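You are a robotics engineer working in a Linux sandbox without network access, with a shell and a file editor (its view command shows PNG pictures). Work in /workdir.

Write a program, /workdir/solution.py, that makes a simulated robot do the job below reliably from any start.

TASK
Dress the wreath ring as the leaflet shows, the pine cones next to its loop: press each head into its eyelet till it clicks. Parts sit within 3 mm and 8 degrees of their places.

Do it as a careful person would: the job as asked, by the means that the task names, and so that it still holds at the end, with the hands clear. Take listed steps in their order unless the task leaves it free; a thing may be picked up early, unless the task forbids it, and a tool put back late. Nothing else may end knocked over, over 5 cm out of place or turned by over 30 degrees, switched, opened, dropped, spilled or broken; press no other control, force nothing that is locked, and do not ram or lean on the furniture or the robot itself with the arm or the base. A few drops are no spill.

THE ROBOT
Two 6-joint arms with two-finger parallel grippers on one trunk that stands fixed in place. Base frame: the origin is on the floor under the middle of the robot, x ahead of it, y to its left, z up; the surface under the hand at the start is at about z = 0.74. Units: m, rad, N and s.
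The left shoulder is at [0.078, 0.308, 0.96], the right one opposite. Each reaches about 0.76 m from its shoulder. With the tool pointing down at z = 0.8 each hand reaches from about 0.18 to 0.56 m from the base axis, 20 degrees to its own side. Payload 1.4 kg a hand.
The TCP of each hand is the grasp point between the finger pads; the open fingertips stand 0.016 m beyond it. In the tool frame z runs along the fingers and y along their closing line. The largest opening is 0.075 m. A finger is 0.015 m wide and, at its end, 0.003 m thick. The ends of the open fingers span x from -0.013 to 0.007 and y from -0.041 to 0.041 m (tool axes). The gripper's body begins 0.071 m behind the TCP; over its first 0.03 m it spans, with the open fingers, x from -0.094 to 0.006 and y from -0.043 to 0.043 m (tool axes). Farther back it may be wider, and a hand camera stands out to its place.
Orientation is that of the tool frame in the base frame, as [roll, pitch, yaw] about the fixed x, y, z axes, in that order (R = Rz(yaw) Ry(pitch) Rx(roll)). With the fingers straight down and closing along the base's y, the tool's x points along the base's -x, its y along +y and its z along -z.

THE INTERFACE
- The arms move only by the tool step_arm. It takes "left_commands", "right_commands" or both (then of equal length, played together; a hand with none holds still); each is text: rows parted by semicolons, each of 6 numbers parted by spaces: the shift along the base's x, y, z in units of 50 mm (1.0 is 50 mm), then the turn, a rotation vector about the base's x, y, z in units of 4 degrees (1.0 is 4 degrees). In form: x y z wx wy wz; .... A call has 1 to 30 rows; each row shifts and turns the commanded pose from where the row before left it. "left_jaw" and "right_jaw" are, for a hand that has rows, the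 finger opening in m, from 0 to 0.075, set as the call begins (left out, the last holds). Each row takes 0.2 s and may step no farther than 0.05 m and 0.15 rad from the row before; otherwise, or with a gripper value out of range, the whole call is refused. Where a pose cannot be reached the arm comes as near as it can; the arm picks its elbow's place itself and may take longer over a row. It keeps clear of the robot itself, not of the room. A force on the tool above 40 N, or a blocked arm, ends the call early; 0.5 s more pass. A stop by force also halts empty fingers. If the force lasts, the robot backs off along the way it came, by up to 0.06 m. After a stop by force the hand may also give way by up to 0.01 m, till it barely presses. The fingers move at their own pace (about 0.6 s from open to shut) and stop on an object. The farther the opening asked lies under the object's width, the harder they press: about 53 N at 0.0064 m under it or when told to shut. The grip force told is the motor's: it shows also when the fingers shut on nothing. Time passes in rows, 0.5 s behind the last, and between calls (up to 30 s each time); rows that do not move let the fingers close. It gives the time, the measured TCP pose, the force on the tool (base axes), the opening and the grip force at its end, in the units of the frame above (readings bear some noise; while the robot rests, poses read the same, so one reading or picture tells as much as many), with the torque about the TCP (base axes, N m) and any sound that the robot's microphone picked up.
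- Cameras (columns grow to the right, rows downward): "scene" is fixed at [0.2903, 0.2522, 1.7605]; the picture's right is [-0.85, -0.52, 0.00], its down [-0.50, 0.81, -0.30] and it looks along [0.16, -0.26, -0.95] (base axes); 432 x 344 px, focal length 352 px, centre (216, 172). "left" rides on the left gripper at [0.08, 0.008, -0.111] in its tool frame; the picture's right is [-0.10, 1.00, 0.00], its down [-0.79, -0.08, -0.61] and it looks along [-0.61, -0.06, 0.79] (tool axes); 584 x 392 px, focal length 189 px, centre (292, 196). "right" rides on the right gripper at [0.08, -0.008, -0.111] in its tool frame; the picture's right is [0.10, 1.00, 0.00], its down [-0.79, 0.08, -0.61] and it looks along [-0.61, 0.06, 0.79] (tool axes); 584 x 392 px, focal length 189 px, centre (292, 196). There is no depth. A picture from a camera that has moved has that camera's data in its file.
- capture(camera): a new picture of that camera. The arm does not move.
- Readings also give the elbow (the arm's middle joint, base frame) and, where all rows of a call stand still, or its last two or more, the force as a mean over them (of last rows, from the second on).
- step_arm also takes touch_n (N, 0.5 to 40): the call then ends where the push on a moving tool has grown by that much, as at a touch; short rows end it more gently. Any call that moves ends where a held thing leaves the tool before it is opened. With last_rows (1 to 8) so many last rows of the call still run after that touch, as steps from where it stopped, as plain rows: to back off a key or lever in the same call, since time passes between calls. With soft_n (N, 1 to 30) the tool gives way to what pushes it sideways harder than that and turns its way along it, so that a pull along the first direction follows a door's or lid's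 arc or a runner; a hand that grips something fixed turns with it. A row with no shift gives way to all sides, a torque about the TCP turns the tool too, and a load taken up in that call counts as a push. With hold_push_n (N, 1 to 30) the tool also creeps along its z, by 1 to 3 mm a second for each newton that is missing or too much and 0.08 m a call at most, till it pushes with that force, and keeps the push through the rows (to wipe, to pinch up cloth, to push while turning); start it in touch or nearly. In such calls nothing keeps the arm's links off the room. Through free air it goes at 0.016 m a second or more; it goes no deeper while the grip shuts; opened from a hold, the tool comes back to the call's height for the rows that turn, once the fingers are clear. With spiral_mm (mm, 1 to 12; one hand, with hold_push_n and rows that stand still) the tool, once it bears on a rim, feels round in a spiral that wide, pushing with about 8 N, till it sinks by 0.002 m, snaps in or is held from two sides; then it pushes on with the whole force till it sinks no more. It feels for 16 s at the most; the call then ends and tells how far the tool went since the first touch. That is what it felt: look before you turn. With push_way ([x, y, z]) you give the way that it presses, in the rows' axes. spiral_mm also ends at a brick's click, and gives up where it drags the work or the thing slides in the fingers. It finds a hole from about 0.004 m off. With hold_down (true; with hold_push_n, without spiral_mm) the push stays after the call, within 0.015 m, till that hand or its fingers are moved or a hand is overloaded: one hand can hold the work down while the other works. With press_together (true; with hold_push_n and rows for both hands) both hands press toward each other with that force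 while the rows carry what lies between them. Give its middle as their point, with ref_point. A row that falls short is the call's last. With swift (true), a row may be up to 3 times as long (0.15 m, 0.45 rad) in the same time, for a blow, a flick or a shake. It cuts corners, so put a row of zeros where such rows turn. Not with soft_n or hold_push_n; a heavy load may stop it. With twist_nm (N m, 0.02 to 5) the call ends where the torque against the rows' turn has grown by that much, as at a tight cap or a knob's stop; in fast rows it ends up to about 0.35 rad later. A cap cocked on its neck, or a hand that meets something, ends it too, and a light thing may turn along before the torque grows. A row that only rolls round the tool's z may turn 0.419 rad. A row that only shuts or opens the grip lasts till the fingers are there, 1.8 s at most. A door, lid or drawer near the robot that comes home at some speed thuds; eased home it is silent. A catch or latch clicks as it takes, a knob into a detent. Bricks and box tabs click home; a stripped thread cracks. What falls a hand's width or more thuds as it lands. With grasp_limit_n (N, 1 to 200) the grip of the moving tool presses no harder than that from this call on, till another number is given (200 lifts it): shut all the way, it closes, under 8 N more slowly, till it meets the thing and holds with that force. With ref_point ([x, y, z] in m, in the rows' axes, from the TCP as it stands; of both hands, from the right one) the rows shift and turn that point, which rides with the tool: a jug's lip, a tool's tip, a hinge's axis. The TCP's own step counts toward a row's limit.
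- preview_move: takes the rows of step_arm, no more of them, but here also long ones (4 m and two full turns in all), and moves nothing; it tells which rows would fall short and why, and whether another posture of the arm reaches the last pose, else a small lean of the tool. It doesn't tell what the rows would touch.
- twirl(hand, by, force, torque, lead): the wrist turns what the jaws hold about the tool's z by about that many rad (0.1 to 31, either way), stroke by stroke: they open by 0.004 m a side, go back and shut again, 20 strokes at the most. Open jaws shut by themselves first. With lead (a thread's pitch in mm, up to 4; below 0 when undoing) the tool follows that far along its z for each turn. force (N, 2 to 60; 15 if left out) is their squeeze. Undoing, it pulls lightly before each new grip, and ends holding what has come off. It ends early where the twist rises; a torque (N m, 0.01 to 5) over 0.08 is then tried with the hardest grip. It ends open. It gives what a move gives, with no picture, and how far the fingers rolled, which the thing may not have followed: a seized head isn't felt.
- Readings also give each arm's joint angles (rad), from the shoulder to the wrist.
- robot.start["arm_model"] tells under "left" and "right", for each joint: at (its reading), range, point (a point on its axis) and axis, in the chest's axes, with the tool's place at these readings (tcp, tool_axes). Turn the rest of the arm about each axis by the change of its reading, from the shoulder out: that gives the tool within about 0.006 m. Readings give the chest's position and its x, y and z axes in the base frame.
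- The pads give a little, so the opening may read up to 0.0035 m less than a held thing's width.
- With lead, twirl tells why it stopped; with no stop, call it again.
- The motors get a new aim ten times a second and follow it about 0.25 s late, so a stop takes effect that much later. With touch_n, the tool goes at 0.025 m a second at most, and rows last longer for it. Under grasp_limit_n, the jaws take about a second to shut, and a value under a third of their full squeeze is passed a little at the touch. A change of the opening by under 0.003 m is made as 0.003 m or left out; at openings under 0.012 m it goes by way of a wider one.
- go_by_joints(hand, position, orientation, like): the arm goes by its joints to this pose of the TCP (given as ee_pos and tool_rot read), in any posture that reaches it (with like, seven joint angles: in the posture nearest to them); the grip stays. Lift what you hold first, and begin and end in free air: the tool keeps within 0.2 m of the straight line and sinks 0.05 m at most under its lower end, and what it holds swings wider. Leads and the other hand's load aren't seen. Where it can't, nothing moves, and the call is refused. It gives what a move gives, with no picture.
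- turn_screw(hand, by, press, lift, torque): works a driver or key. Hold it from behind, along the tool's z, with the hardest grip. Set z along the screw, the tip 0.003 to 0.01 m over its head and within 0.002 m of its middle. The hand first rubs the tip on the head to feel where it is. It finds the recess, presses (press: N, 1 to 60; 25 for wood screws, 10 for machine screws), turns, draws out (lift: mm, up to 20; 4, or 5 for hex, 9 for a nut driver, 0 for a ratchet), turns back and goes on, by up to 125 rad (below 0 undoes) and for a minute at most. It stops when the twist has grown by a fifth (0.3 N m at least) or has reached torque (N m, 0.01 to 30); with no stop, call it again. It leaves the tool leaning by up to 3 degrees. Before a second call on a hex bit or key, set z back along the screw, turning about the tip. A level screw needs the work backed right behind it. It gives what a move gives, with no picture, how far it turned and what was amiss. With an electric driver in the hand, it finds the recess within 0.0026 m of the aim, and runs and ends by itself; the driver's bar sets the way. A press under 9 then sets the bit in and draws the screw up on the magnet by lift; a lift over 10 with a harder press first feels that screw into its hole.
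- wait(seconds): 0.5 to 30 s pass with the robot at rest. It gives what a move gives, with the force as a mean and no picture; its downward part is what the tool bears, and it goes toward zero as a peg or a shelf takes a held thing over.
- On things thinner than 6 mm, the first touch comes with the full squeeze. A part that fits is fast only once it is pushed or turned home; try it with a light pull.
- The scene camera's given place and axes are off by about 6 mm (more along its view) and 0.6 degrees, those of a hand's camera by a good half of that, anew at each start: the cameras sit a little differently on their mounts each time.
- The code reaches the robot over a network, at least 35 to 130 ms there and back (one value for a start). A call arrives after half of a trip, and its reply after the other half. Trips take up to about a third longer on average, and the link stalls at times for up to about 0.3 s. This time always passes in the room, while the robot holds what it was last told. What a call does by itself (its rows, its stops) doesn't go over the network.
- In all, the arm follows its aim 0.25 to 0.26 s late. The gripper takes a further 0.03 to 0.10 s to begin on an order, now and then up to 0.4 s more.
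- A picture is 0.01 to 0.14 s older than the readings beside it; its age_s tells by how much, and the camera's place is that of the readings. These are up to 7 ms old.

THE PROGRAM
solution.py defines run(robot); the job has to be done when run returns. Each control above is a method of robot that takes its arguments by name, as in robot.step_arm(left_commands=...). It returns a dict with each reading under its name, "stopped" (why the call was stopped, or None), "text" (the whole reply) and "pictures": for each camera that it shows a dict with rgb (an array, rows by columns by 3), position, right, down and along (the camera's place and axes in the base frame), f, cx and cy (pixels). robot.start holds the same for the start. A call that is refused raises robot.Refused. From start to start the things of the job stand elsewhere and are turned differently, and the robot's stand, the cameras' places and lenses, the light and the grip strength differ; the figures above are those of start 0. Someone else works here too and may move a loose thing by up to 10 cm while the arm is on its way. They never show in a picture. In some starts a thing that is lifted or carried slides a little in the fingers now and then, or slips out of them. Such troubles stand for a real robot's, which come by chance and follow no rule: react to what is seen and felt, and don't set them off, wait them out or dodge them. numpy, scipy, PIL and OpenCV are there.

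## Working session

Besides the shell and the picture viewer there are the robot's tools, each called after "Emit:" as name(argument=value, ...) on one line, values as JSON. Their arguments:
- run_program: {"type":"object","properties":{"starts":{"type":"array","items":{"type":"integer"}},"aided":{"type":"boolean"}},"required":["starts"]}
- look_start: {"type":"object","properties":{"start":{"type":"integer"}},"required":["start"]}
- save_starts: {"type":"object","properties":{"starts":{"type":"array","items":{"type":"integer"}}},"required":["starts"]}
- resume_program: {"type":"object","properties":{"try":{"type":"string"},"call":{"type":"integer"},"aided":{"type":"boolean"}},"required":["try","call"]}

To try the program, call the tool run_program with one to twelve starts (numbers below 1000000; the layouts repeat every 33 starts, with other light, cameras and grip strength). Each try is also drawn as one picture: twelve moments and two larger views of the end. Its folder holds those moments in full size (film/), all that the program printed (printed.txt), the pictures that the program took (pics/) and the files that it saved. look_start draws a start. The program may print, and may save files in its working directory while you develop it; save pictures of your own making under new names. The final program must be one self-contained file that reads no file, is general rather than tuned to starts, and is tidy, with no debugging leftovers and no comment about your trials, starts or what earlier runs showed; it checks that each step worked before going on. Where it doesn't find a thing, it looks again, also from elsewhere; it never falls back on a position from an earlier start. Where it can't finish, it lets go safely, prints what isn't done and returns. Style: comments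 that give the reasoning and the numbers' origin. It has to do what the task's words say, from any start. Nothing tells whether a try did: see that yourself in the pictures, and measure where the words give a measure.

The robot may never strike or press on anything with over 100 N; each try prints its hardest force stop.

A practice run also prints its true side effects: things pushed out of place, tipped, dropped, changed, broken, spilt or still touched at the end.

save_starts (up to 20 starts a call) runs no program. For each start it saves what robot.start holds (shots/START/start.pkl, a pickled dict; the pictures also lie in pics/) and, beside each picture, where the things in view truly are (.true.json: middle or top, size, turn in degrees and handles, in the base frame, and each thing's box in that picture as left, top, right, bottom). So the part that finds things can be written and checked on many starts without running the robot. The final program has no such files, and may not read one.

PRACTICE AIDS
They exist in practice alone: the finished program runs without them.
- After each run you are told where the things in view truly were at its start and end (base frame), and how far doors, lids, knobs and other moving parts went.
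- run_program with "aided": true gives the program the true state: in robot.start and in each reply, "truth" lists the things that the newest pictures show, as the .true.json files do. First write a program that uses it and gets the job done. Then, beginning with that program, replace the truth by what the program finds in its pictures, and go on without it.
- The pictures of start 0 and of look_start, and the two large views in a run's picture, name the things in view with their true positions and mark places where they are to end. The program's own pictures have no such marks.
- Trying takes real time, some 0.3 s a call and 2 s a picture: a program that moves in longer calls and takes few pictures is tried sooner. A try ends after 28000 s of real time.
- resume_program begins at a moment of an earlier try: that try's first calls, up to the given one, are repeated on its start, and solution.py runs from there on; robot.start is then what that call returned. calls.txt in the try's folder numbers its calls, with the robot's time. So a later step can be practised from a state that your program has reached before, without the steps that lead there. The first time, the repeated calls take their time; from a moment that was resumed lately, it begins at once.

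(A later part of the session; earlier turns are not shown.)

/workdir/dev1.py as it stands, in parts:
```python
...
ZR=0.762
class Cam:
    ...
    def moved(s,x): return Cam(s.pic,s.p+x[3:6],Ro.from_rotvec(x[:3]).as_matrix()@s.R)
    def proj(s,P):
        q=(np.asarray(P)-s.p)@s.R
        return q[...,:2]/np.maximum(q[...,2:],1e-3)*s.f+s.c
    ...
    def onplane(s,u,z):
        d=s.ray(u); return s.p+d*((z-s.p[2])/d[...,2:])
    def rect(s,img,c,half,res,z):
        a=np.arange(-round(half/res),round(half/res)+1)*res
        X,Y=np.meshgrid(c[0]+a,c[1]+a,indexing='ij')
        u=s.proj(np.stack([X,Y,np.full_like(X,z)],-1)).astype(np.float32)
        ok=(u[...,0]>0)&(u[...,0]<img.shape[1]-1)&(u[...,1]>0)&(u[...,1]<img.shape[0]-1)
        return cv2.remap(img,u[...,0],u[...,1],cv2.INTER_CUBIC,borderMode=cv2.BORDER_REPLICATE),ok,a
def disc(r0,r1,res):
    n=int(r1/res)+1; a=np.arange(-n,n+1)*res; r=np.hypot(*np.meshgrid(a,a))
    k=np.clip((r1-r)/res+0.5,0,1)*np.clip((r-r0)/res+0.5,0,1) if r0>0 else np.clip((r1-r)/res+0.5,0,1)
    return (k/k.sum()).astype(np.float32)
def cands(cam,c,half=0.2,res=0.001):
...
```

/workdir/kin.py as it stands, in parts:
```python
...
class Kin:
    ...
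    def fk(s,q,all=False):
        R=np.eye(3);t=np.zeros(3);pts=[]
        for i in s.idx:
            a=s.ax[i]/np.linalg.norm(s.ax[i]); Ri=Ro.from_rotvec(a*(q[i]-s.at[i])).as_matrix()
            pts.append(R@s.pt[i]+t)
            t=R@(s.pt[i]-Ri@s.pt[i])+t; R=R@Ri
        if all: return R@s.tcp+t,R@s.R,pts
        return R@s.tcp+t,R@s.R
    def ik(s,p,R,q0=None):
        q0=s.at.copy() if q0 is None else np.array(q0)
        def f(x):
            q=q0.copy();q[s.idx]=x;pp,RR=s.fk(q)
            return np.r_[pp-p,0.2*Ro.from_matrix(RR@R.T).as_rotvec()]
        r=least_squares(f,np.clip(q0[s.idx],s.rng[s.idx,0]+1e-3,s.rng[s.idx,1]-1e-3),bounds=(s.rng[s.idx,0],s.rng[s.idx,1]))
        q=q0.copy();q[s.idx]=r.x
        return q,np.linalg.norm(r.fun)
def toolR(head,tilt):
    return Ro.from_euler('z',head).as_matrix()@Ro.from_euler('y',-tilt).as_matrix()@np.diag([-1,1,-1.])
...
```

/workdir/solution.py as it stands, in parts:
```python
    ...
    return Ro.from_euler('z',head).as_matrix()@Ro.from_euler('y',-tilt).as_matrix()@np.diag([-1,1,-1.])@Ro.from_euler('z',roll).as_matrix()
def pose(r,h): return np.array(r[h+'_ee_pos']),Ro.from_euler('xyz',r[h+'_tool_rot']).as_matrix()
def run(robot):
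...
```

View /workdir/v/a.png

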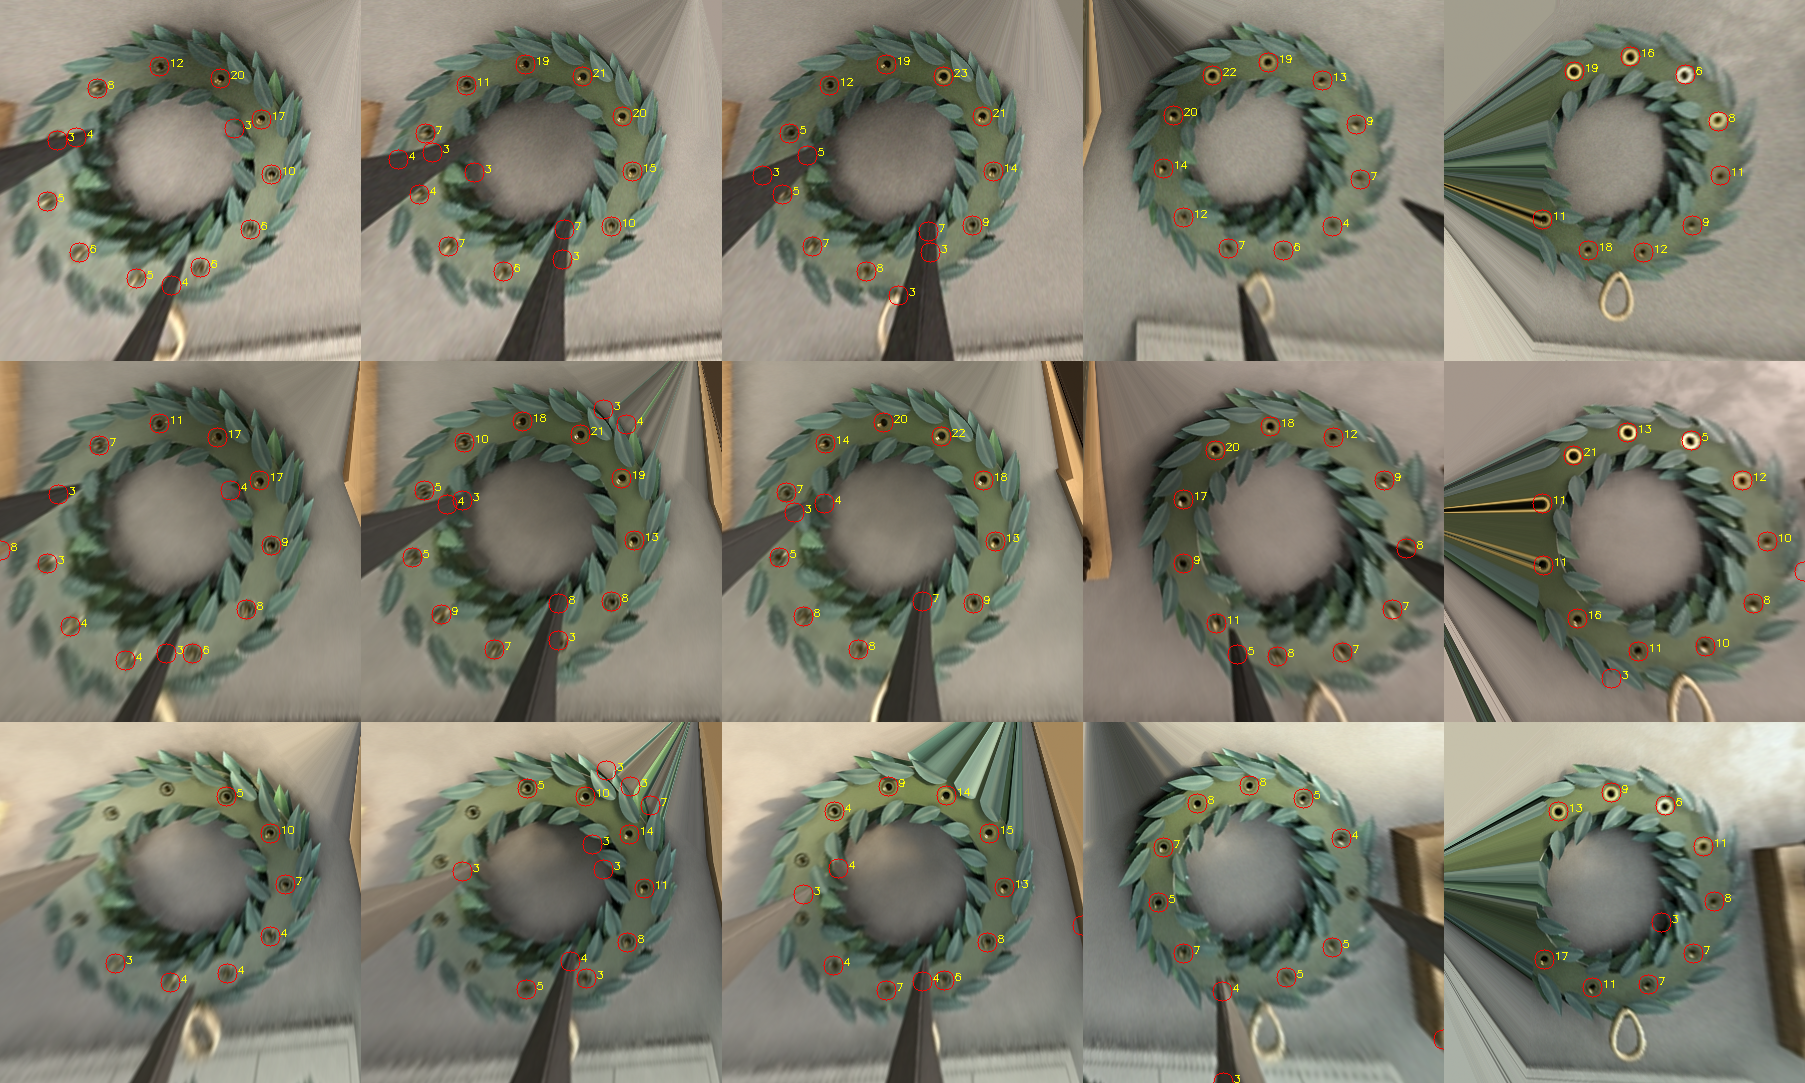

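```bash
cd /workdir; cat > dev2.py <<'E'
from dev1 import *
RR=0.1
ANG=np.radians((np.arange(11)+0.5)*360/11)
def ringpts(c,yaw,r=RR): return np.c_[c[0]+r*np.cos(ANG+yaw),c[1]+r*np.sin(ANG+yaw),np.full(11,ZR)]
def pnp(cam,P,U,x0=None):
    f=lambda x: np.r_[(cam.moved(x).proj(P)-U).ravel(),x[:3]/0.2,x[3:]/0.1]
    r=least_squares(f,np.zeros(6) if x0 is None else x0,loss='soft_l1',f_scale=0.5,x_scale=[1,1,1,.2,.2,.2]); return r.x,r.fun[:-6].reshape(-1,2)
def match(cam,C,yaw):
    P,sc,_,_=cands(cam,C); M=ringpts(C,yaw); U=cam.proj(P); best=(0,)
    for i in range(min(5,len(P))):
        k=np.argmin(np.linalg.norm(M-P[i],axis=1))
        x=np.r_[0,0,0,M[k]-P[i]]
        for it,tol in enumerate([0.009,0.010,0.008,0.005,0.004]):
            Q=cam.moved(x).onplane(U,ZR); D=np.linalg.norm(Q[:,None]-M[None],axis=2); j=D.argmin(0); ok=D.min(0)<tol
            if ok.sum()<3: break
            x,res=pnp(cam,M[ok],U[j[ok]],x)
        else:
            s=np.minimum(sc[j[ok]],0.1).sum()
            if s>best[0]: best=(s,x,np.nonzero(ok)[0],U[j[ok]],res)
    return best
if __name__=='__main__':
    out=[]
    for s in [0,2,13]:
        log=pickle.load(open(f'runs/005_start{s}/log.pkl','rb'))
        for i,r in enumerate(log[1:-1]):
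            if i%30>=24: continue
            cam=Cam(r['pictures'][r['hand']]); t=[t for t in r['truth'] if t['name']=='wreath ring'][0]
            b=match(cam,t['centre'],np.radians(t['yaw']+90))
            if b[0]>0 and len(b[2])>=5: out.append(dict(s=s,i=i,r=r,C=t['centre'],yaw=np.radians(t['yaw']+90),x=b[1],k=b[2],U=b[3],res=b[4]))
    pickle.dump(out,open('m.pkl','wb'))
    print(len(out),np.median([np.abs(o['res']).mean() for o in out]))
    rows=[]
    for o in out[::14][:10]:
        cam=Cam(o['r']['pictures'][o['r']['hand']]).moved(o['x'])
        rows.append(np.hstack([cam.rect(cam.rgb,p,0.013,0.0002,ZR)[0] for p in ringpts(o['C'],o['yaw'])]))
    cv2.imwrite('v/a.png',np.vstack(rows)[...,::-1])
E
python3 dev2.py
```

```text
143 0.22498546806324657
```

View /workdir/v/a.png

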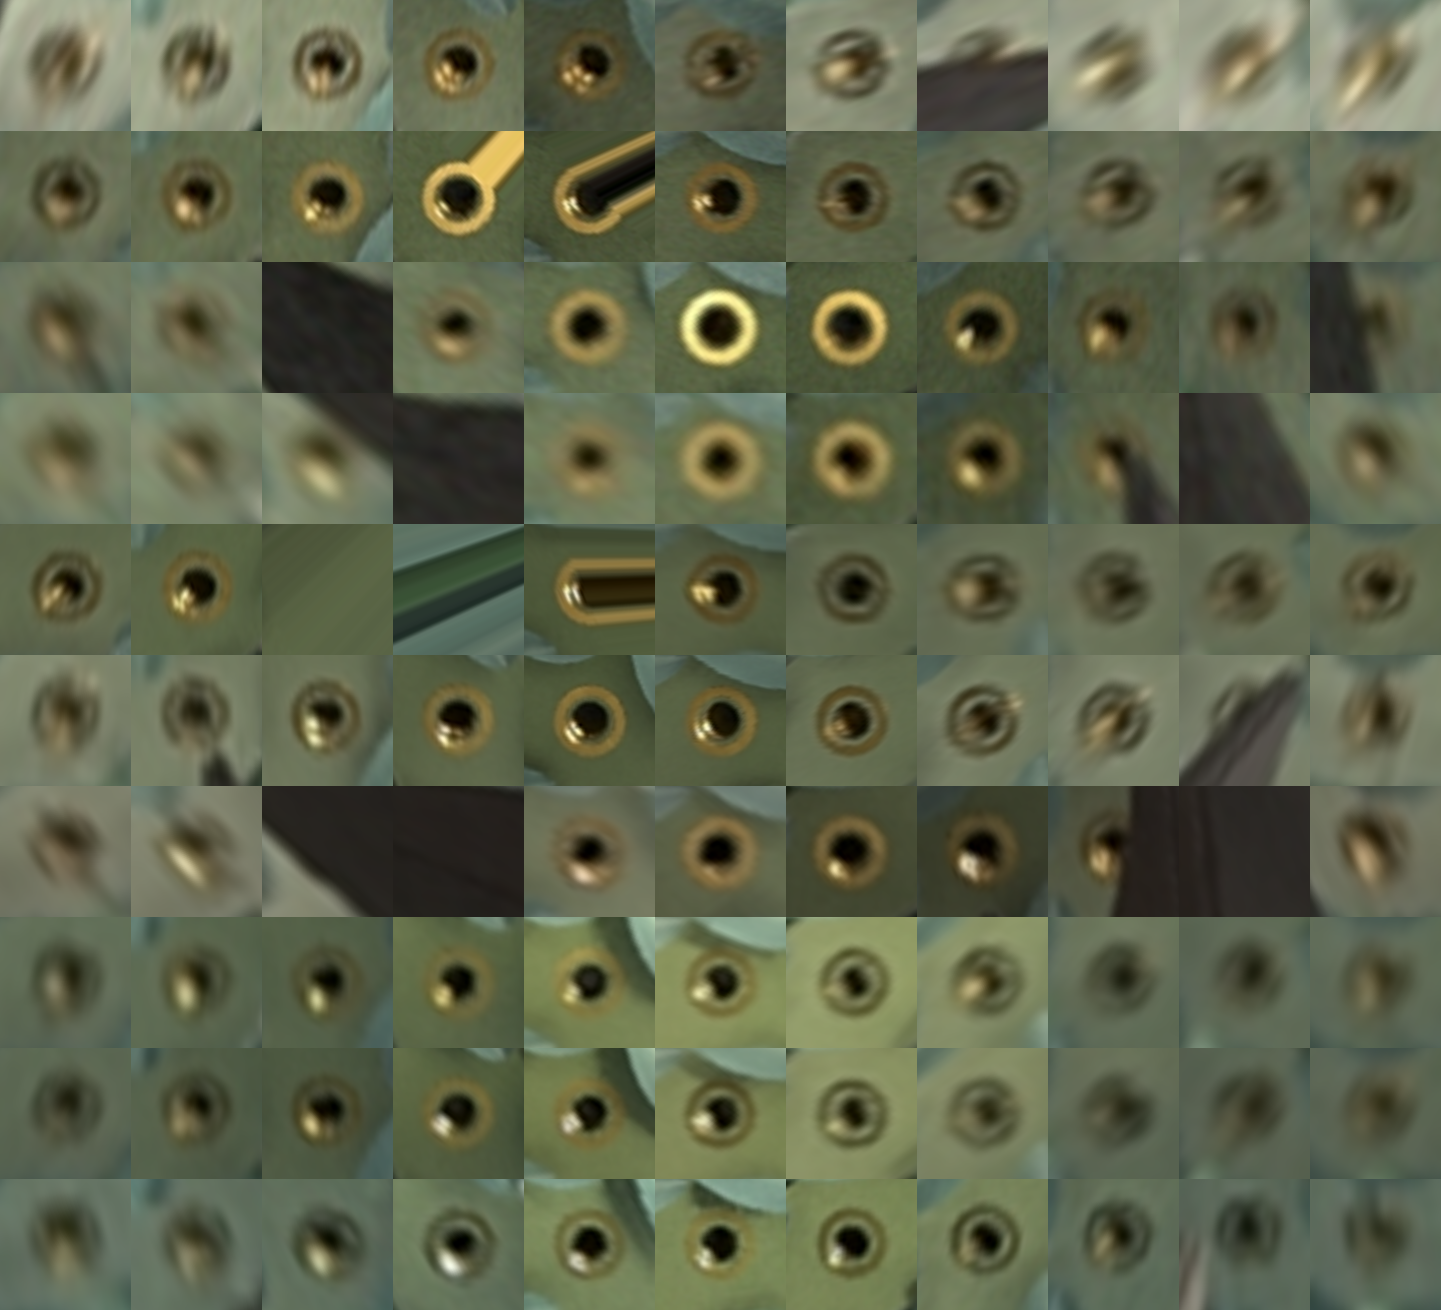

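```bash
cd /workdir; cat > dev3.py <<'E'
from dev2 import *
from kin import *
def refine(cam,p):
    # centre of best circular symmetry of the flange's outer edge
    res=0.0004
    im=np.sqrt(cam.rgb.astype(np.float32))
    top,ok,a=cam.rect(im,p,0.014,res,ZR)
    if not ok[5:-5,5:-5].all(): return None
    ch=np.stack([(top[...,0]-top[...,1])*4,(top[...,1]-top[...,2])*1.5,top.mean(2)*0.7],-1)
    k=disc(0.005,0.007,res); k2=disc(0.0072,0.0095,res)
    d=cv2.filter2D(ch,-1,k)-cv2.filter2D(ch,-1,k2)
    sc=np.maximum(d[...,0],0)**2+d[...,1]**2+d[...,2]**2
    n=len(a)//2; m=7; s=sc[n-m:n+m+1,n-m:n+m+1]; i,j=np.unravel_index(s.argmax(),s.shape)
    if min(i,j)==0 or max(i,j)==2*m: return None
    pk=lambda l,c,r:0.5*(l-r)/(l-2*c+r)
    return p+res*np.array([i-m+pk(*s[i-1:i+2,j]),j-m+pk(*s[i,j-1:j+2]),0])
def twists(k,q):
    R=np.eye(3);t=np.zeros(3);A=[];P=[]
    for i in k.idx:
        a=k.ax[i]/np.linalg.norm(k.ax[i]); Ri=Ro.from_rotvec(a*(q[i]-k.at[i])).as_matrix()
        A.append(R@a);P.append(R@k.pt[i]+t)
        t=R@(k.pt[i]-Ri@k.pt[i])+t; R=R@Ri
    return np.array(A),np.array(P),R@k.tcp+t,R@k.R
def torques(A,P,tcp,Rt):
    # rough masses
    ms=[(1,1.47,(P[1]+P[2])/2),(2,0.98,(P[2]+P[3])/2),(3,0.47,P[4]),(4,0.40,P[5]),(5,0.7,tcp+Rt@[-0.04,0,-0.1])]
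    return np.array([sum(A[j]@np.cross(c-P[j],[0,0,-9.81*m]) for l,m,c in ms if l>=j) for j in range(6)])
if __name__=='__main__':
  out=pickle.load(open('m.pkl','rb'))
  for o in out:
    r=o['r'];h=r['hand'];st=pickle.load(open(f"shots/{o['s']}/start.pkl",'rb'));k=Kin(st,h)
    o['A'],o['P'],tcp,Rt=twists(k,r[h+'_joint angles']); o['tau']=torques(o['A'],o['P'],tcp,Rt)
    o['fkerr']=tcp-r[h+'_ee_pos']
    o['q']=np.array(r[h+'_joint angles'])[k.idx]
    qc,e=k.ik(*r['cmd'],r[h+'_joint angles']); o['qe']=qc[k.idx]-o['q']
    cam=Cam(r['pictures'][h]);o['cam']=cam; c2=cam.moved(o['x']); M=ringpts(o['C'],o['yaw'])
    K=[];U=[]
    for kk in o['k']:
        p=refine(c2,M[kk])
        if p is not None: K.append(kk);U.append(c2.proj(p))
    o['k2']=np.array(K);o['U2']=np.array(U)
    if len(K)>=5: o['res2']=pnp(cam,M[K],o['U2'],o['x'])[1]
  print('fk',np.abs([o['fkerr'] for o in out]).max(0))
  print(np.median([np.abs(o['res2']).mean() for o in out if 'res2' in o]), np.mean([len(o['k2'])/len(o['k']) for o in out]))
  for o in out[:14]: print(o['qe']*1000,o['tau'])
  pickle.dump(out,open('m2.pkl','wb'))
E
python3 dev3.py
cat > dev4.py <<'E'
from dev3 import *
out=pickle.load(open('m2.pkl','rb'))
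def campose(o,dq,mount):
    cam=o['cam'];p=cam.p+cam.R@mount[3:];R=cam.R@Ro.from_rotvec(mount[:3]).as_matrix()
    Rs=Ro.from_rotvec(o['A']*dq[:,None]).as_matrix()
    for j in range(5,-1,-1):
        p=o['P'][j]+Rs[j]@(p-o['P'][j]);R=Rs[j]@R
    return p,R
def fit(obs,mode):
    Cs=sorted({tuple(o['C']) for o in obs})
    def f(x,raw=False):
        res=[]
        for o in obs:
            dq=x[:6].copy()
            if 'c' in mode: dq+=x[17:23]*o['tau']
            if 'b' in mode: dq+=x[23:29]*np.tanh(o['qe']/0.002)
            if 'g' in mode: dq+=x[29:35]*(o['q']-obs[0]['q'])
            p,R=campose(o,dq,x[6:12]); i=Cs.index(tuple(o['C']))
            M=ringpts(np.array(o['C'][:2])+x[12:14]+i*x[35:37],o['yaw']+x[14]+i*x[37],RR+x[15])[o['k2']]+[0,0,x[16]]
            q=(M-p)@R; res.append((q[:,:2]/q[:,2:]*189*(1+x[38])+[291.5,195.5]-o['U2']).ravel())
        if raw: return res
        sig=np.r_[[0.03]*6,[0.005]*3,[0.003]*3,0.002,0.002,0.01,0.01,0.003,[0.01]*6,[0.02]*6,[0.02]*6,0.001,0.001,0.01,0.01]
        return np.r_[np.concatenate(res)/0.3,x/sig]
    r=least_squares(f,np.zeros(39),loss='soft_l1',x_scale=0.01)
    res=f(r.x,True); e=np.concatenate(res)
    return r.x,np.median(abs(e))*1.48,res
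if __name__=='__main__':
  for s in [0,2,13]:
    for h in['left','right']:
        obs=[o for o in out if o['s']==s and o['r']['hand']==h and len(o['k2'])>=4]
        for mode in ['','c','cb','cbg']:
            x,e,res=fit(obs,mode)
            print(s,h,mode,len(obs),'err %.2f'%e,'off',np.degrees(x[:6]).round(1),'mnt',np.degrees(x[6:9]).round(1),(x[9:12]*1e3).round(1),'ring',(x[12:17]*1e3).round(1),'f %.4f'%x[38])
            if mode in('cb','cbg'): print('      c',(x[17:23]*1e3).round(1),'b',(x[23:29]*1e3).round(1),'g',(x[29:35]*1e3).round(1))
E
python3 dev4.py
```

```text
fk [0.001 0.001 0.001]
0.08667914883926664 0.9556173624355442
[ -2.321  16.604 -13.742  -3.103  -7.756  -4.602] [ 0.     9.839  5.509  1.139 -0.019  0.003]
[  2.332  20.042 -22.964  16.634   4.957   6.495] [ 0.    11.918  5.715  0.866 -0.037  0.001]
[ 3.312 12.029 -8.446  7.305  7.864  4.357] [ 0.    12.226  5.745  0.768 -0.058  0.001]
[ -3.934 -13.54   -2.952   3.236   1.54    5.366] [ 0.    11.579  5.855  0.759 -0.056 -0.001]
[-3.936  8.914  7.211 -3.822  3.988 -4.647] [ 0.    12.533  6.141  1.094 -0.119  0.   ]
[  4.189 -12.616  -0.235   7.516  -4.355  -5.01 ] [ 0.    11.195  5.433  0.41   0.027  0.001]
[-6.256  8.552 -1.313  0.118  3.37   1.859] [ 0.    11.998  5.726  0.635  0.026 -0.002]
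[ -3.437 -22.499  18.213 -13.937 -10.893  -4.85 ] [ 0.    11.9    5.947  0.869  0.094 -0.003]
[  1.4   -21.538  12.714  -5.788  -5.255  -4.779] [ 0.    11.914  6.072  0.998  0.103  0.001]
[-5.097  8.29   7.132 -7.456  0.621 -8.302] [ 0.    12.334  6.01   1.043  0.071  0.003]
[  4.588   3.021  15.892 -11.016   7.037   7.589] [ 0.    12.298  5.812  0.738 -0.094  0.001]
[ -4.21  -17.84   10.739  -2.567 -12.87   -9.458] [ 0.    11.173  5.951  0.903  0.151 -0.002]
[ 2.919 -6.562 20.986 -7.427  2.843 -1.017] [ 0.    11.274  5.556  0.461  0.026  0.   ]
[  3.505   1.505  12.575 -10.391   4.127   5.826] [ 0.    12.303  5.644  0.685 -0.077  0.   ]
0 left  24 err 0.67 off [-0.  -0.3  1.3  1.  -0.  -2.3] mnt [0.  0.5 0.5] [-0.2 -0.3 -3.5] ring [-22.2   0.7  21.9   4.1  -6.8] f -0.0048
0 left c 24 err 0.63 off [ 0.2 -2.7  2.7  0.9  0.1 -2.3] mnt [0.2 0.4 0.4] [ 0.2 -1.2 -1.6] ring [-25.    0.8  17.6   3.4  -3. ] f -0.0016
0 left cb 24 err 0.32 off [ 0.2 -1.6  1.6  1.6  0.2 -2.6] mnt [-0.3  0.2  0.5] [ 0.4 -2.9 -1.7] ring [-25.7   1.2   6.5   2.2  -3.5] f 0.0023
      c [ 0.   1.5 -2.3  9.7 30.1 -0.7] b [-2.8 -0.7 -0.3 -0.7 -0.8  0.6] g [0. 0. 0. 0. 0. 0.]
0 left cbg 24 err 0.30 off [ 0.1  0.8 -1.   1.7  0.2 -2.6] mnt [-0.3  0.3  0.5] [ 0.3 -4.8 -0.9] ring [-22.1   1.    9.7   3.5  -6.8] f 0.0015
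      c [ 0.  -2.5  5.4 10.  -1.8 -0.3] b [-2.7 -0.7 -0.3 -0.7 -0.7  0.5] g [  3.1  39.5  16.5   9.4 -22.8   0.6]
0 right  23 err 0.47 off [-0.4  0.3  0.6 -1.5 -0.5 -2.5] mnt [-0.1 -0.2 -0.6] [-1. -0. -4.] ring [-11.6  -1.2  -0.    2.9  -7.7] f -0.0027
0 right c 23 err 0.47 off [-0.2 -1.4  1.9 -1.3 -0.5 -2.5] mnt [-0.1 -0.2 -0.6] [-1.   0.6 -4.7] ring [-14.8  -1.6   2.    2.9  -3.2] f -0.0032
0 right cb 23 err 0.32 off [-0.4 -0.2  0.1 -1.3 -0.5 -3.3] mnt [ 0.1 -0.1 -0.2] [-1.5  0.  -3.5] ring [-10.1  -2.3   7.5   2.3  -5.6] f -0.0005
      c [-0.   0.6  0.4  0.2  3.5  0.1] b [-3.3 -0.6  0.1  0.1 -1.6 -0.1] g [-0.  0. -0. -0. -0. -0.]
0 right cbg 23 err 0.31 off [-0.5  0.3 -0.9 -0.7 -0.6 -3.3] mnt [ 0.1 -0.1 -0.2] [-1.5 -0.4 -3.4] ring [-9.7 -2.3  7.7  2.8 -3.6] f -0.0010
      c [-0.  -0.5  2.8 -4.4 -4.8  0.1] b [-3.3 -0.6  0.1  0.2 -1.5 -0. ] g [ 2.1 14.1  3.7 -3.8 -6.9 -0.8]
2 left  24 err 0.52 off [-0.8 -0.4  1.4  1.  -1.3  0.2] mnt [ 0.5  0.1 -0. ] [ 3.3 -2.8  6.2] ring [-21.3   0.3  22.8   4.1  -6.6] f -0.0041
2 left c 24 err 0.46 off [-0.7 -2.6  2.7  0.9 -1.2  0.2] mnt [ 0.6  0.  -0.1] [ 3.6 -3.5  8. ] ring [-23.7   0.4  20.1   3.5  -3. ] f -0.0021
2 left cb 24 err 0.34 off [-0.5 -2.8  4.   1.9 -1.  -0.2] mnt [ 0.2  0.  -0.2] [ 3.4 -2.9  3.7] ring [-25.7   0.5  11.2   3.8   1.5] f -0.0003
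      c [-0.   2.6 -9.2  7.  -2.5  0.2] b [-2.2 -0.8 -0.6  0.1 -0.5 -0.8] g [0. 0. 0. 0. 0. 0.]
2 left cbg 24 err 0.29 off [-0.9  1.7  0.1  0.4 -1.1 -0.2] mnt [ 0.3  0.1 -0.1] [ 3.1 -1.9  5.5] ring [-18.5   0.3  17.4   2.6  -5.8] f 0.0010
      c [ -0.   -1.2  -1.   15.6 -22.3  -0.6] b [-2.1 -0.9 -0.5  0.  -0.4 -0.7] g [-30.1  12.    8.   16.1 -24.9  -2.5]
2 right  23 err 0.50 off [ 0.5 -0.5  1.5  3.1  2.4  3.9] mnt [-0.5 -0.1  0.1] [ 0.5 -2.4 -1. ] ring [-32.7  -1.9  -0.1   3.6  -5.2] f -0.0015
2 right c 23 err 0.46 off [ 0.4 -1.   2.9  3.2  2.4  4. ] mnt [-0.4 -0.1 -0. ] [ 0.7 -2.7 -0.7] ring [-31.8  -1.7  -1.1   3.8  -2.9] f -0.0019
2 right cb 23 err 0.32 off [ 0.4 -0.3  1.1  3.1  2.4  3.9] mnt [-0.2 -0.1  0.1] [ 0.8 -0.9  0.5] ring [-29.   -1.3  -3.3   3.3  -4.6] f -0.0035
      c [-0.   0.3 -0.9  1.2  9.8 -0.3] b [-1.5 -0.7 -0.4 -0.3  0.6 -0.6] g [0. 0. 0. 0. 0. 0.]
2 right cbg 23 err 0.31 off [ 0.1 -2.4  0.2  3.6  2.4  3.9] mnt [-0.1 -0.1  0.1] [ 0.8 -0.7 -0.2] ring [-22.9  -0.8  -8.2   3.8  -7.6] f -0.0022
      c [-0.   5.2 -3.8  2.1 -0.2 -0.2] b [-1.5 -0.6 -0.4 -0.3  0.6 -1.1] g [ -4.7 -29.   12.5   7.9  -4.1   0.7]
13 left  24 err 0.67 off [-0.3 -0.1  1.6 -1.5 -0.9 -3.6] mnt [ 0.1 -0.   0.2] [-2.4 -3.5  1.4] ring [-14.2   0.6   7.2   4.4 -12.4] f -0.0090
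13 left c 24 err 0.66 off [-0.1 -3.2  4.4 -1.3 -0.8 -3.7] mnt [ 0.2 -0.1  0.1] [-2.2 -2.5  0.8] ring [-18.4   1.1   2.3   4.5  -5.4] f -0.0095
13 left cb 24 err 0.45 off [-0.2 -1.4  0.1 -1.  -0.6 -3.7] mnt [0.3 0.  0.1] [-2.6 -1.4  2.2] ring [-14.    0.8   4.8   2.9  -4.4] f -0.0030
      c [-0.   1.4 -1.2  4.1  0.7 -0.3] b [ -2.6  -0.3 -25.1  -0.7  -0.4   0.1] g [0. 0. 0. 0. 0. 0.]
13 left cbg 24 err 0.41 off [-0.7 -2.  -1.1 -1.  -0.6 -3.6] mnt [0.7 0.  0.1] [-2.6 -2.   0.5] ring [-5.2  0.3 13.1  5.6 -7.3] f -0.0034
      c [ -0.    3.5   1.1   3.7 -11.3  -1.1] b [ -2.5  -0.4 -18.9  -0.5  -0.2   1.4] g [ 6.1 10.4 30.7 17.  -4.8 -6.4]
13 right  24 err 0.50 off [-0.4 -0.4  1.2 -0.3 -1.  -0.9] mnt [ 0.   0.1 -0. ] [ 2.9  4.6 -0.4] ring [-17.   -1.   -6.4   3.   -6.1] f -0.0022
13 right c 24 err 0.50 off [-0.3 -1.5  2.3 -0.3 -1.  -0.9] mnt [ 0.1  0.1 -0. ] [ 2.9  5.1 -0.6] ring [-18.1  -1.   -6.    3.   -2.5] f -0.0027
13 right cb 24 err 0.26 off [-0.7  0.5  0.5 -0.1 -1.1 -1.1] mnt [ 0.2  0.2 -0. ] [ 2.6  5.4 -0.4] ring [-12.2  -0.9  -6.4   2.5  -4.4] f -0.0010
      c [-0.   0.1 -3.1  7.8 10.4  0.8] b [-2.9 -0.7 -0.2 -0.2 -0.3 -0.8] g [0. 0. 0. 0. 0. 0.]
13 right cbg 24 err 0.26 off [-0.7  1.9 -0.7 -0.1 -1.2 -1.2] mnt [ 0.2  0.2 -0. ] [ 2.6  6.  -0. ] ring [-11.8  -0.9  -6.4   1.9  -4. ] f -0.0007
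      c [-0.  -1.7 -0.3  6.   4.   0.3] b [-2.9 -0.7 -0.2 -0.1 -0.3 -0.5] g [-8.1  6.4 -2.2 -1.6 -6.2 -2.1]
```

```bash
cd /workdir; cat > dev5.py <<'E'
from dev4 import *
obs=[o for o in out if len(o['k2'])>=5 and abs(o['qe']).max()<0.03 and abs(o['res2']).max()<0.6]
print(len(obs))
G=sorted({(o['s'],o['r']['hand']) for o in obs}); Cs=sorted({tuple(o['C']) for o in obs})
names=dict(ring=(4,[0.02,0.003,0.01,0.005]),c=(6,0.01),b=(6,0.01),f=(2,0.01),lin=(6,0.01),arm=(12*len(G),np.tile([0.03]*6+[0.005]*3+[0.003]*3,len(G))),C=(3*len(Cs),np.tile([0.0004,0.0004,0.005],len(Cs))))
sig=np.concatenate([np.broadcast_to(s,n) for n,s in names.values()])
def un(x):
    d={};i=0
    for k,(n,s) in names.items(): d[k]=x[i:i+n];i+=n
    return d
def model(d,o):
    a=d['arm'].reshape(-1,12)[G.index((o['s'],o['r']['hand']))]; c=d['C'].reshape(-1,3)[Cs.index(tuple(o['C']))]
    dq=a[:6]+d['c']*o['tau']+d['b']*np.tanh(o['qe']/0.002)+d['lin']*o['qe']*100
    p,R=campose(o,dq,a[6:]); yaw=o['yaw']+c[2]
    cc=np.array(o['C'][:2])+c[:2]+Ro.from_euler('z',yaw).as_matrix()[:2,:2]@d['ring'][:2]
    M=ringpts(cc,yaw,RR+d['ring'][2])[o['k2']]+[0,0,d['ring'][3]]
    return p,R,M
def f(x,raw=False):
    d=un(x);res=[]
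    for o in obs:
        p,R,M=model(d,o)
        q=(M-p)@R; n=q[:,:2]/q[:,2:]; n=n*(1+d['f'][0]+d['f'][1]*(n**2).sum(1,keepdims=True)); res.append((n*189+[291.5,195.5]-o['U2']).ravel())
    if raw: return res
    return np.r_[np.concatenate(res)/0.3,x/sig]
r=least_squares(f,np.zeros(len(sig)),loss='soft_l1',x_scale=sig,max_nfev=15)
d=un(r.x)
for k,v in d.items(): print(k,(v*1e3).round(1) if k!='arm' else (v.reshape(-1,12)*1e3).round(1))
print(1.48*np.median(abs(np.concatenate(f(r.x,True)))))
E_=[]
for o in obs:
    p,R,M=model(d,o); cam=Cam(o['cam'].pic,p,R); x,res=pnp(cam,M,o['U2']); 
    Rt=Ro.from_euler('xyz',o['r'][o['r']['hand']+'_tool_rot']).as_matrix(); v=Rt@[-0.08,0,0.111]
    e=x[3:]+np.cross(x[:3],v); a=o['A'][1]; E_.append(np.r_[e@np.cross(a,[0,0,1]),e@a,e[2],x[5],x[:3]@np.cross(a,[0,0,1]),x[:3]@a,x[2]]*1e3)
E_=np.array(E_); print('tcp err radial,lat,z, camz | rot',E_.std(0),1.48*np.median(abs(E_),0))
E
time python3 dev5.py
```

```text
107
ring [-21.9   0.1   2.2  -4.2]
c [ 0.   0.7  1.2 -2.3 -1.2  0. ]
b [-2.4 -0.1  0.1  0.1  1.7 -0.1]
f [-3.2 -2.3]
lin [-0.6 -0.5 -0.5 -0.6 -3.1 -0.7]
arm [[  5.3  -4.6   1.2  24.4  10.2 -54.4   0.6   1.5   2.5   1.4   0.4  -2.9]
 [  7.6 -26.2  23.4 -14.7  -6.8 -47.5  -1.6  -1.6  -1.8  -2.3  -2.2  -3.8]
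 [-10.    5.2 -11.   33.7 -19.1  -8.2   3.6  -0.8  -1.8   3.5  -1.3   5.7]
 [  0.4  10.5 -17.3  54.   42.5  58.2   2.3  -0.2   1.6   0.4   2.7   1.8]
 [  5.9 -17.9  22.7 -11.4 -11.5 -63.3  -1.9  -0.9   2.4  -2.   -1.2   0.4]
 [ -2.4 -18.7  13.9   1.4 -17.6 -16.1  -2.6   2.7   0.4   2.7   2.7  -1. ]]
C [-0.1 -0.   4.2  0.1  0.  -2.4 -0.2 -0.   3.3  0.1  0.1 -1.2]
0.5339759388523834
tcp err radial,lat,z, camz | rot [0.715 1.021 0.688 0.868 5.232 3.309 3.92 ] [0.871 1.082 0.652 0.81  4.345 3.185 4.203]
real	0m22.068s
user	0m23.436s
sys	0m0.184s
```

```bash
cd /workdir; cat > dev6.py <<'E'
from dev4 import *
allobs=[o for o in out if len(o['k2'])>=5 and abs(o['qe']).max()<0.03 and abs(o['res2']).max()<0.6]
def fit(obs,on):
    Cs=sorted({tuple(o['C']) for o in obs})
    names=dict(off=(6,0.03),mnt=(6,[0.005]*3+[0.003]*3),C=(3*len(Cs),np.tile([0.01,0.01,0.02],len(Cs))),r=(1,0.005),z=(1,0.005),tilt=(2,0.02),c=(6,0.01),b=(6,0.01),f=(2,0.01),lin=(6,0.01),g=(6,0.03),g2=(6,0.03),cc=(2,0.01))
    names={k:v for k,v in names.items() if k in on.split()+['off','mnt','C','r','z']}
    sig=np.concatenate([np.broadcast_to(s,n) for n,s in names.values()])
    q0=np.mean([o['q'] for o in obs],0)
    def un(x):
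        d={};i=0
        for k,(n,s) in names.items(): d[k]=x[i:i+n];i+=n
        return d
    def model(d,o):
        c=d['C'].reshape(-1,3)[Cs.index(tuple(o['C']))];g=lambda k:d.get(k,0)
        dq=d['off']+g('c')*o['tau']+g('b')*np.tanh(o['qe']/0.002)+g('lin')*o['qe']*100+g('g')*(o['q']-q0)+g('g2')*(o['q']-q0)**2
        p,R=campose(o,dq,d['mnt']); yaw=o['yaw']+c[2]
        cc=np.array(o['C'][:2])+c[:2]+[-0.02,0]
        M=ringpts(cc,yaw,0.102+d['r'][0])[o['k2']]+[0,0,d['z'][0]-0.004]
        if 'tilt' in d: M[:,2]+=(M[:,:2]-cc)@d['tilt']
        return p,R,M
    def f(x,raw=False):
        d=un(x);res=[];F=d.get('f',[0,0])
        for o in obs:
            p,R,M=model(d,o)
            q=(M-p)@R; n=q[:,:2]/q[:,2:]; n=n*(1+F[0]+F[1]*(n**2).sum(1,keepdims=True))+d.get('cc',0); res.append((n*189+[291.5,195.5]-o['U2']).ravel())
        if raw: return res
        return np.r_[np.concatenate(res)/0.3,x/sig]
    r=least_squares(f,np.zeros(len(sig)),loss='soft_l1',x_scale=sig,max_nfev=15)
    d=un(r.x); return d,1.48*np.median(abs(np.concatenate(f(r.x,True)))),model
if __name__=='__main__':
  for s in [0,2,13]:
    for h in['left','right']:
        obs=[o for o in allobs if o['s']==s and o['r']['hand']==h]
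        print(s,h,len(obs),[(on,round(fit(obs,on)[1],2).item()) for on in['b','b lin','b lin tilt','b lin c','b lin g','b lin f cc','b lin g g2 c tilt f']])
        d,e,m=fit(obs,'b lin c tilt')
        print('   ',{k:(v*1e3).round(1).tolist() for k,v in d.items()})
E
time python3 dev6.py
```

```text
0 left 22 [('b', 0.38), ('b lin', 0.29), ('b lin tilt', 0.2), ('b lin c', 0.29), ('b lin g', 0.27), ('b lin f cc', 0.28), ('b lin g g2 c tilt f', 0.22)]
    {'off': [0.8, 4.7, 5.9, 29.8, -2.6, -48.3], 'mnt': [-3.7, 3.1, 4.0, 0.7, -0.0, -3.0], 'C': [-6.0, 1.4, 4.8], 'r': [-0.0], 'z': [-3.2], 'tilt': [-16.7, -5.1], 'c': [-0.0, 0.4, -0.0, 3.4, 16.2, 0.1], 'b': [-4.3, 0.6, 0.0, -0.6, -0.7, 0.4], 'lin': [3.7, -1.0, -0.5, 0.0, -0.7, -1.5]}
0 right 13 [('b', 0.35), ('b lin', 0.27), ('b lin tilt', 0.25), ('b lin c', 0.26), ('b lin g', 0.25), ('b lin f cc', 0.27), ('b lin g g2 c tilt f', 0.18)]
    {'off': [-1.9, -7.7, -6.0, -22.3, -16.4, -50.7], 'mnt': [2.4, 0.5, 0.1, -1.9, -0.0, -3.8], 'C': [5.4, 2.0, 10.5, 5.8, 1.1, -2.6], 'r': [0.1], 'z': [-2.4], 'tilt': [-9.8, 11.8], 'c': [0.0, 0.8, 2.8, -4.0, 4.2, -0.0], 'b': [-2.3, 2.5, -0.8, 1.5, 2.6, 1.0], 'lin': [-4.6, -2.2, 0.6, -2.7, -6.0, -2.6]}
2 left 19 [('b', 0.29), ('b lin', 0.29), ('b lin tilt', 0.28), ('b lin c', 0.31), ('b lin g', 0.29), ('b lin f cc', 0.27), ('b lin g g2 c tilt f', 0.25)]
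    {'off': [-6.5, 7.9, 13.2, 34.2, -24.7, 2.0], 'mnt': [1.8, 1.8, -0.1, 3.1, -1.6, 1.7], 'C': [-5.7, -3.2, 9.9], 'r': [1.8], 'z': [0.2], 'tilt': [-4.9, -5.1], 'c': [0.0, -0.1, -1.6, -3.0, -2.1, -0.0], 'b': [-1.9, 0.3, -0.7, -0.3, 1.4, -0.1], 'lin': [-2.0, -0.8, -0.2, 0.2, -3.0, -0.7]}
2 right 17 [('b', 0.27), ('b lin', 0.22), ('b lin tilt', 0.26), ('b lin c', 0.3), ('b lin g', 0.32), ('b lin f cc', 0.24), ('b lin g g2 c tilt f', 0.33)]
    {'off': [-0.6, 4.2, 2.9, 41.7, 37.7, 64.4], 'mnt': [1.1, -0.4, 1.5, 0.8, -0.2, 0.8], 'C': [-4.6, -1.3, -3.0], 'r': [0.9], 'z': [-0.3], 'tilt': [3.2, 9.6], 'c': [-0.0, -0.4, 2.0, 0.5, -0.2, 0.0], 'b': [0.2, -0.0, -0.7, -0.8, 3.6, -1.3], 'lin': [-4.0, -0.4, 0.2, 1.0, -4.1, 0.6]}
13 left 19 [('b', 0.4), ('b lin', 0.39), ('b lin tilt', 0.33), ('b lin c', 0.39), ('b lin g', 0.4), ('b lin f cc', 0.39), ('b lin g g2 c tilt f', 0.32)]
    {'off': [1.2, -4.8, 2.0, -7.4, -15.7, -55.9], 'mnt': [0.4, -1.6, 1.4, -1.4, 0.3, 0.2], 'C': [3.3, -2.5, 1.7], 'r': [0.5], 'z': [-0.0], 'tilt': [-11.9, -11.5], 'c': [0.0, 0.8, 1.1, -0.8, 0.4, -0.0], 'b': [-1.9, -0.0, -0.2, -0.2, -0.3, -0.4], 'lin': [-0.9, -0.5, -0.6, -0.3, 0.1, 1.7]}
13 right 17 [('b', 0.26), ('b lin', 0.25), ('b lin tilt', 0.26), ('b lin c', 0.26), ('b lin g', 0.26), ('b lin f cc', 0.25), ('b lin g g2 c tilt f', 0.22)]
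    {'off': [-4.9, -6.4, 15.2, 3.7, -21.8, -21.5], 'mnt': [2.0, 3.4, -0.3, 2.5, 4.8, 0.0], 'C': [3.3, 1.6, 3.4], 'r': [0.5], 'z': [0.3], 'tilt': [-3.1, 0.4], 'c': [0.0, 0.7, -3.3, 7.3, 19.1, 0.9], 'b': [-3.5, -0.8, -0.0, -0.9, 2.4, -1.3], 'lin': [2.4, -0.2, -0.1, 1.0, -3.2, 2.3]}
real	0m56.991s
user	1m40.774s
sys	0m0.175s
```

```bash
cd /workdir; cat > solution.py <<'E'
import sys; sys.path.insert(0,'/workdir')
import numpy as np, pickle, os, time
from kin import *
np.set_printoptions(suppress=True,linewidth=170,precision=1)
def pose(r,h): return np.array(r[h+'_ee_pos']),Ro.from_euler('xyz',r[h+'_tool_rot']).as_matrix()
def run(robot):
    r=robot.start;h='left';K=Kin(r,h);log=[]
    cmd=list(pose(r,h))
    def go(p,R,step=0.03,n=1,tag='',**k):
        p0,R0=cmd; d=np.array(p)-p0; w=Ro.from_matrix(R@R0.T).as_rotvec()
        n=int(max(n,np.ceil(np.linalg.norm(d)/step),np.ceil(np.linalg.norm(w)/0.1)))
        row=' '.join('%.5f'%v for v in np.r_[d/n/0.05,w/n/np.radians(4)])
        r=robot.step_arm(**{h+'_commands':';'.join([row]*n)},**k)
        cmd[:]=np.array(p),R
        rec(r,tag);return r
    def rec(r,tag):
        q=K.ik(*pose(r,h),r[h+'_joint angles'])[0]; qc=K.ik(*cmd,q)[0]
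        log.append((tag,qc[K.idx],q[K.idx],cmd[0].copy(),pose(r,h)[0],r[h+'_wrist_force'],r['time'],r['text']))
    p,R=np.array([0.52,0.08,0.86]),toolR(-0.5,0.55)
    go([0.4,0.25,0.93],R)
    go(p,R)
    r=robot.go_by_joints(hand=h,position=list(p),orientation=list(Ro.from_matrix(R).as_euler('xyz')));rec(r,'gbj')
    q0=K.ik(p,R,r[h+'_joint angles'])[0]; v=np.array([0.5,1,0,-1,1,0.7,0.7])
    for a in list(range(0,44,4))+list(range(40,-44,-4))+list(range(-40,4,4)):
        go(*K.fk(q0+v*a/1000),tag='ramp')
    r=robot.wait(seconds=3);rec(r,'wait')
    for n in(1,3,8):
        for a in(60,-60): go(*K.fk(q0+v*a/1000),n=n,tag='big%d'%n)
    go(p,R)
    # touch the bare table
    p=np.array([0.36,0.1,0.86]);R=toolR(-0.5,0.3);go(p,R);go(p-[0,0,0.08],R,tag='above',left_jaw=0.0)
    r=go(p-[0,0,0.14],R,n=20,tag='touch',touch_n=6)
    go(*cmd,tag='zero');go(cmd[0]+[0,0,0.02],R,n=2,tag='up');go(cmd[0]+[0,0,0.02],R,n=2,tag='up');go(cmd[0]+[0,0,0.1],R,tag='up')
    pickle.dump(log,open('log.pkl','wb'))
E
```

```text
(no output)
```

Emit:
run_program(starts=[2])

```text
start 2: the program ran to its end; ended at 62 s after 61 calls; force stops 0; side effects: none; picture: runs/006_start2/film.png
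truly, at the start (base frame, m): wreath ring middle [0.567, 0.012, 0.753], turned -87.0 degrees; cream rose middle [0.601, 0.249, 0.766], turned 42.0 degrees; teal succulent middle [0.501, 0.293, 0.765], turned -69.0 degrees; red berry cluster middle [0.4, -0.277, 0.766], turned 173.0 degrees; cream rose middle [0.395, -0.201, 0.766], turned 136.0 degrees; teal succulent middle [0.478, -0.272, 0.765], turned -113.0 degrees; pine cone middle [0.528, 0.221, 0.77], turned -32.0 degrees; pine cone middle [0.551, -0.191, 0.77], turned -76.0 degrees; teal succulent middle [0.674, 0.276, 0.765], turned 116.0 degrees; cream rose middle [0.473, -0.196, 0.766], turned -150.0 degrees; red berry cluster middle [0.647, 0.347, 0.766], turned 79.0 degrees; teal succulent middle [0.574, 0.32, 0.765], turned 5.0 degrees; small leaf ring middle [0.488, 0.487, 0.751], turned -44.0 degrees; drilled board middle [0.476, -0.234, 0.749], turned -86.0 degrees; medium petal ring middle [0.49, 0.624, 0.754], turned 25.0 degrees; drilled board middle [0.587, 0.284, 0.749], turned -69.0 degrees
truly, at the end (base frame, m): wreath ring middle [0.567, 0.012, 0.753], turned -87.0 degrees; cream rose middle [0.601, 0.249, 0.766], turned 42.0 degrees; teal succulent middle [0.501, 0.293, 0.765], turned -69.0 degrees; red berry cluster middle [0.4, -0.277, 0.766], turned 173.0 degrees; cream rose middle [0.395, -0.201, 0.766], turned 136.0 degrees; teal succulent middle [0.478, -0.272, 0.765], turned -113.0 degrees; pine cone middle [0.528, 0.221, 0.77], turned -32.0 degrees; pine cone middle [0.551, -0.191, 0.77], turned -76.0 degrees; teal succulent middle [0.674, 0.276, 0.765], turned 116.0 degrees; cream rose middle [0.473, -0.196, 0.766], turned -150.0 degrees; red berry cluster middle [0.647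, 0.347, 0.766], turned 79.0 degrees; teal succulent middle [0.574, 0.32, 0.765], turned 5.0 degrees; drilled board middle [0.587, 0.284, 0.749], turned -69.0 degrees; drilled board middle [0.476, -0.234, 0.749], turned -86.0 degrees; small leaf ring middle [0.488, 0.487, 0.751], turned -44.0 degrees
```

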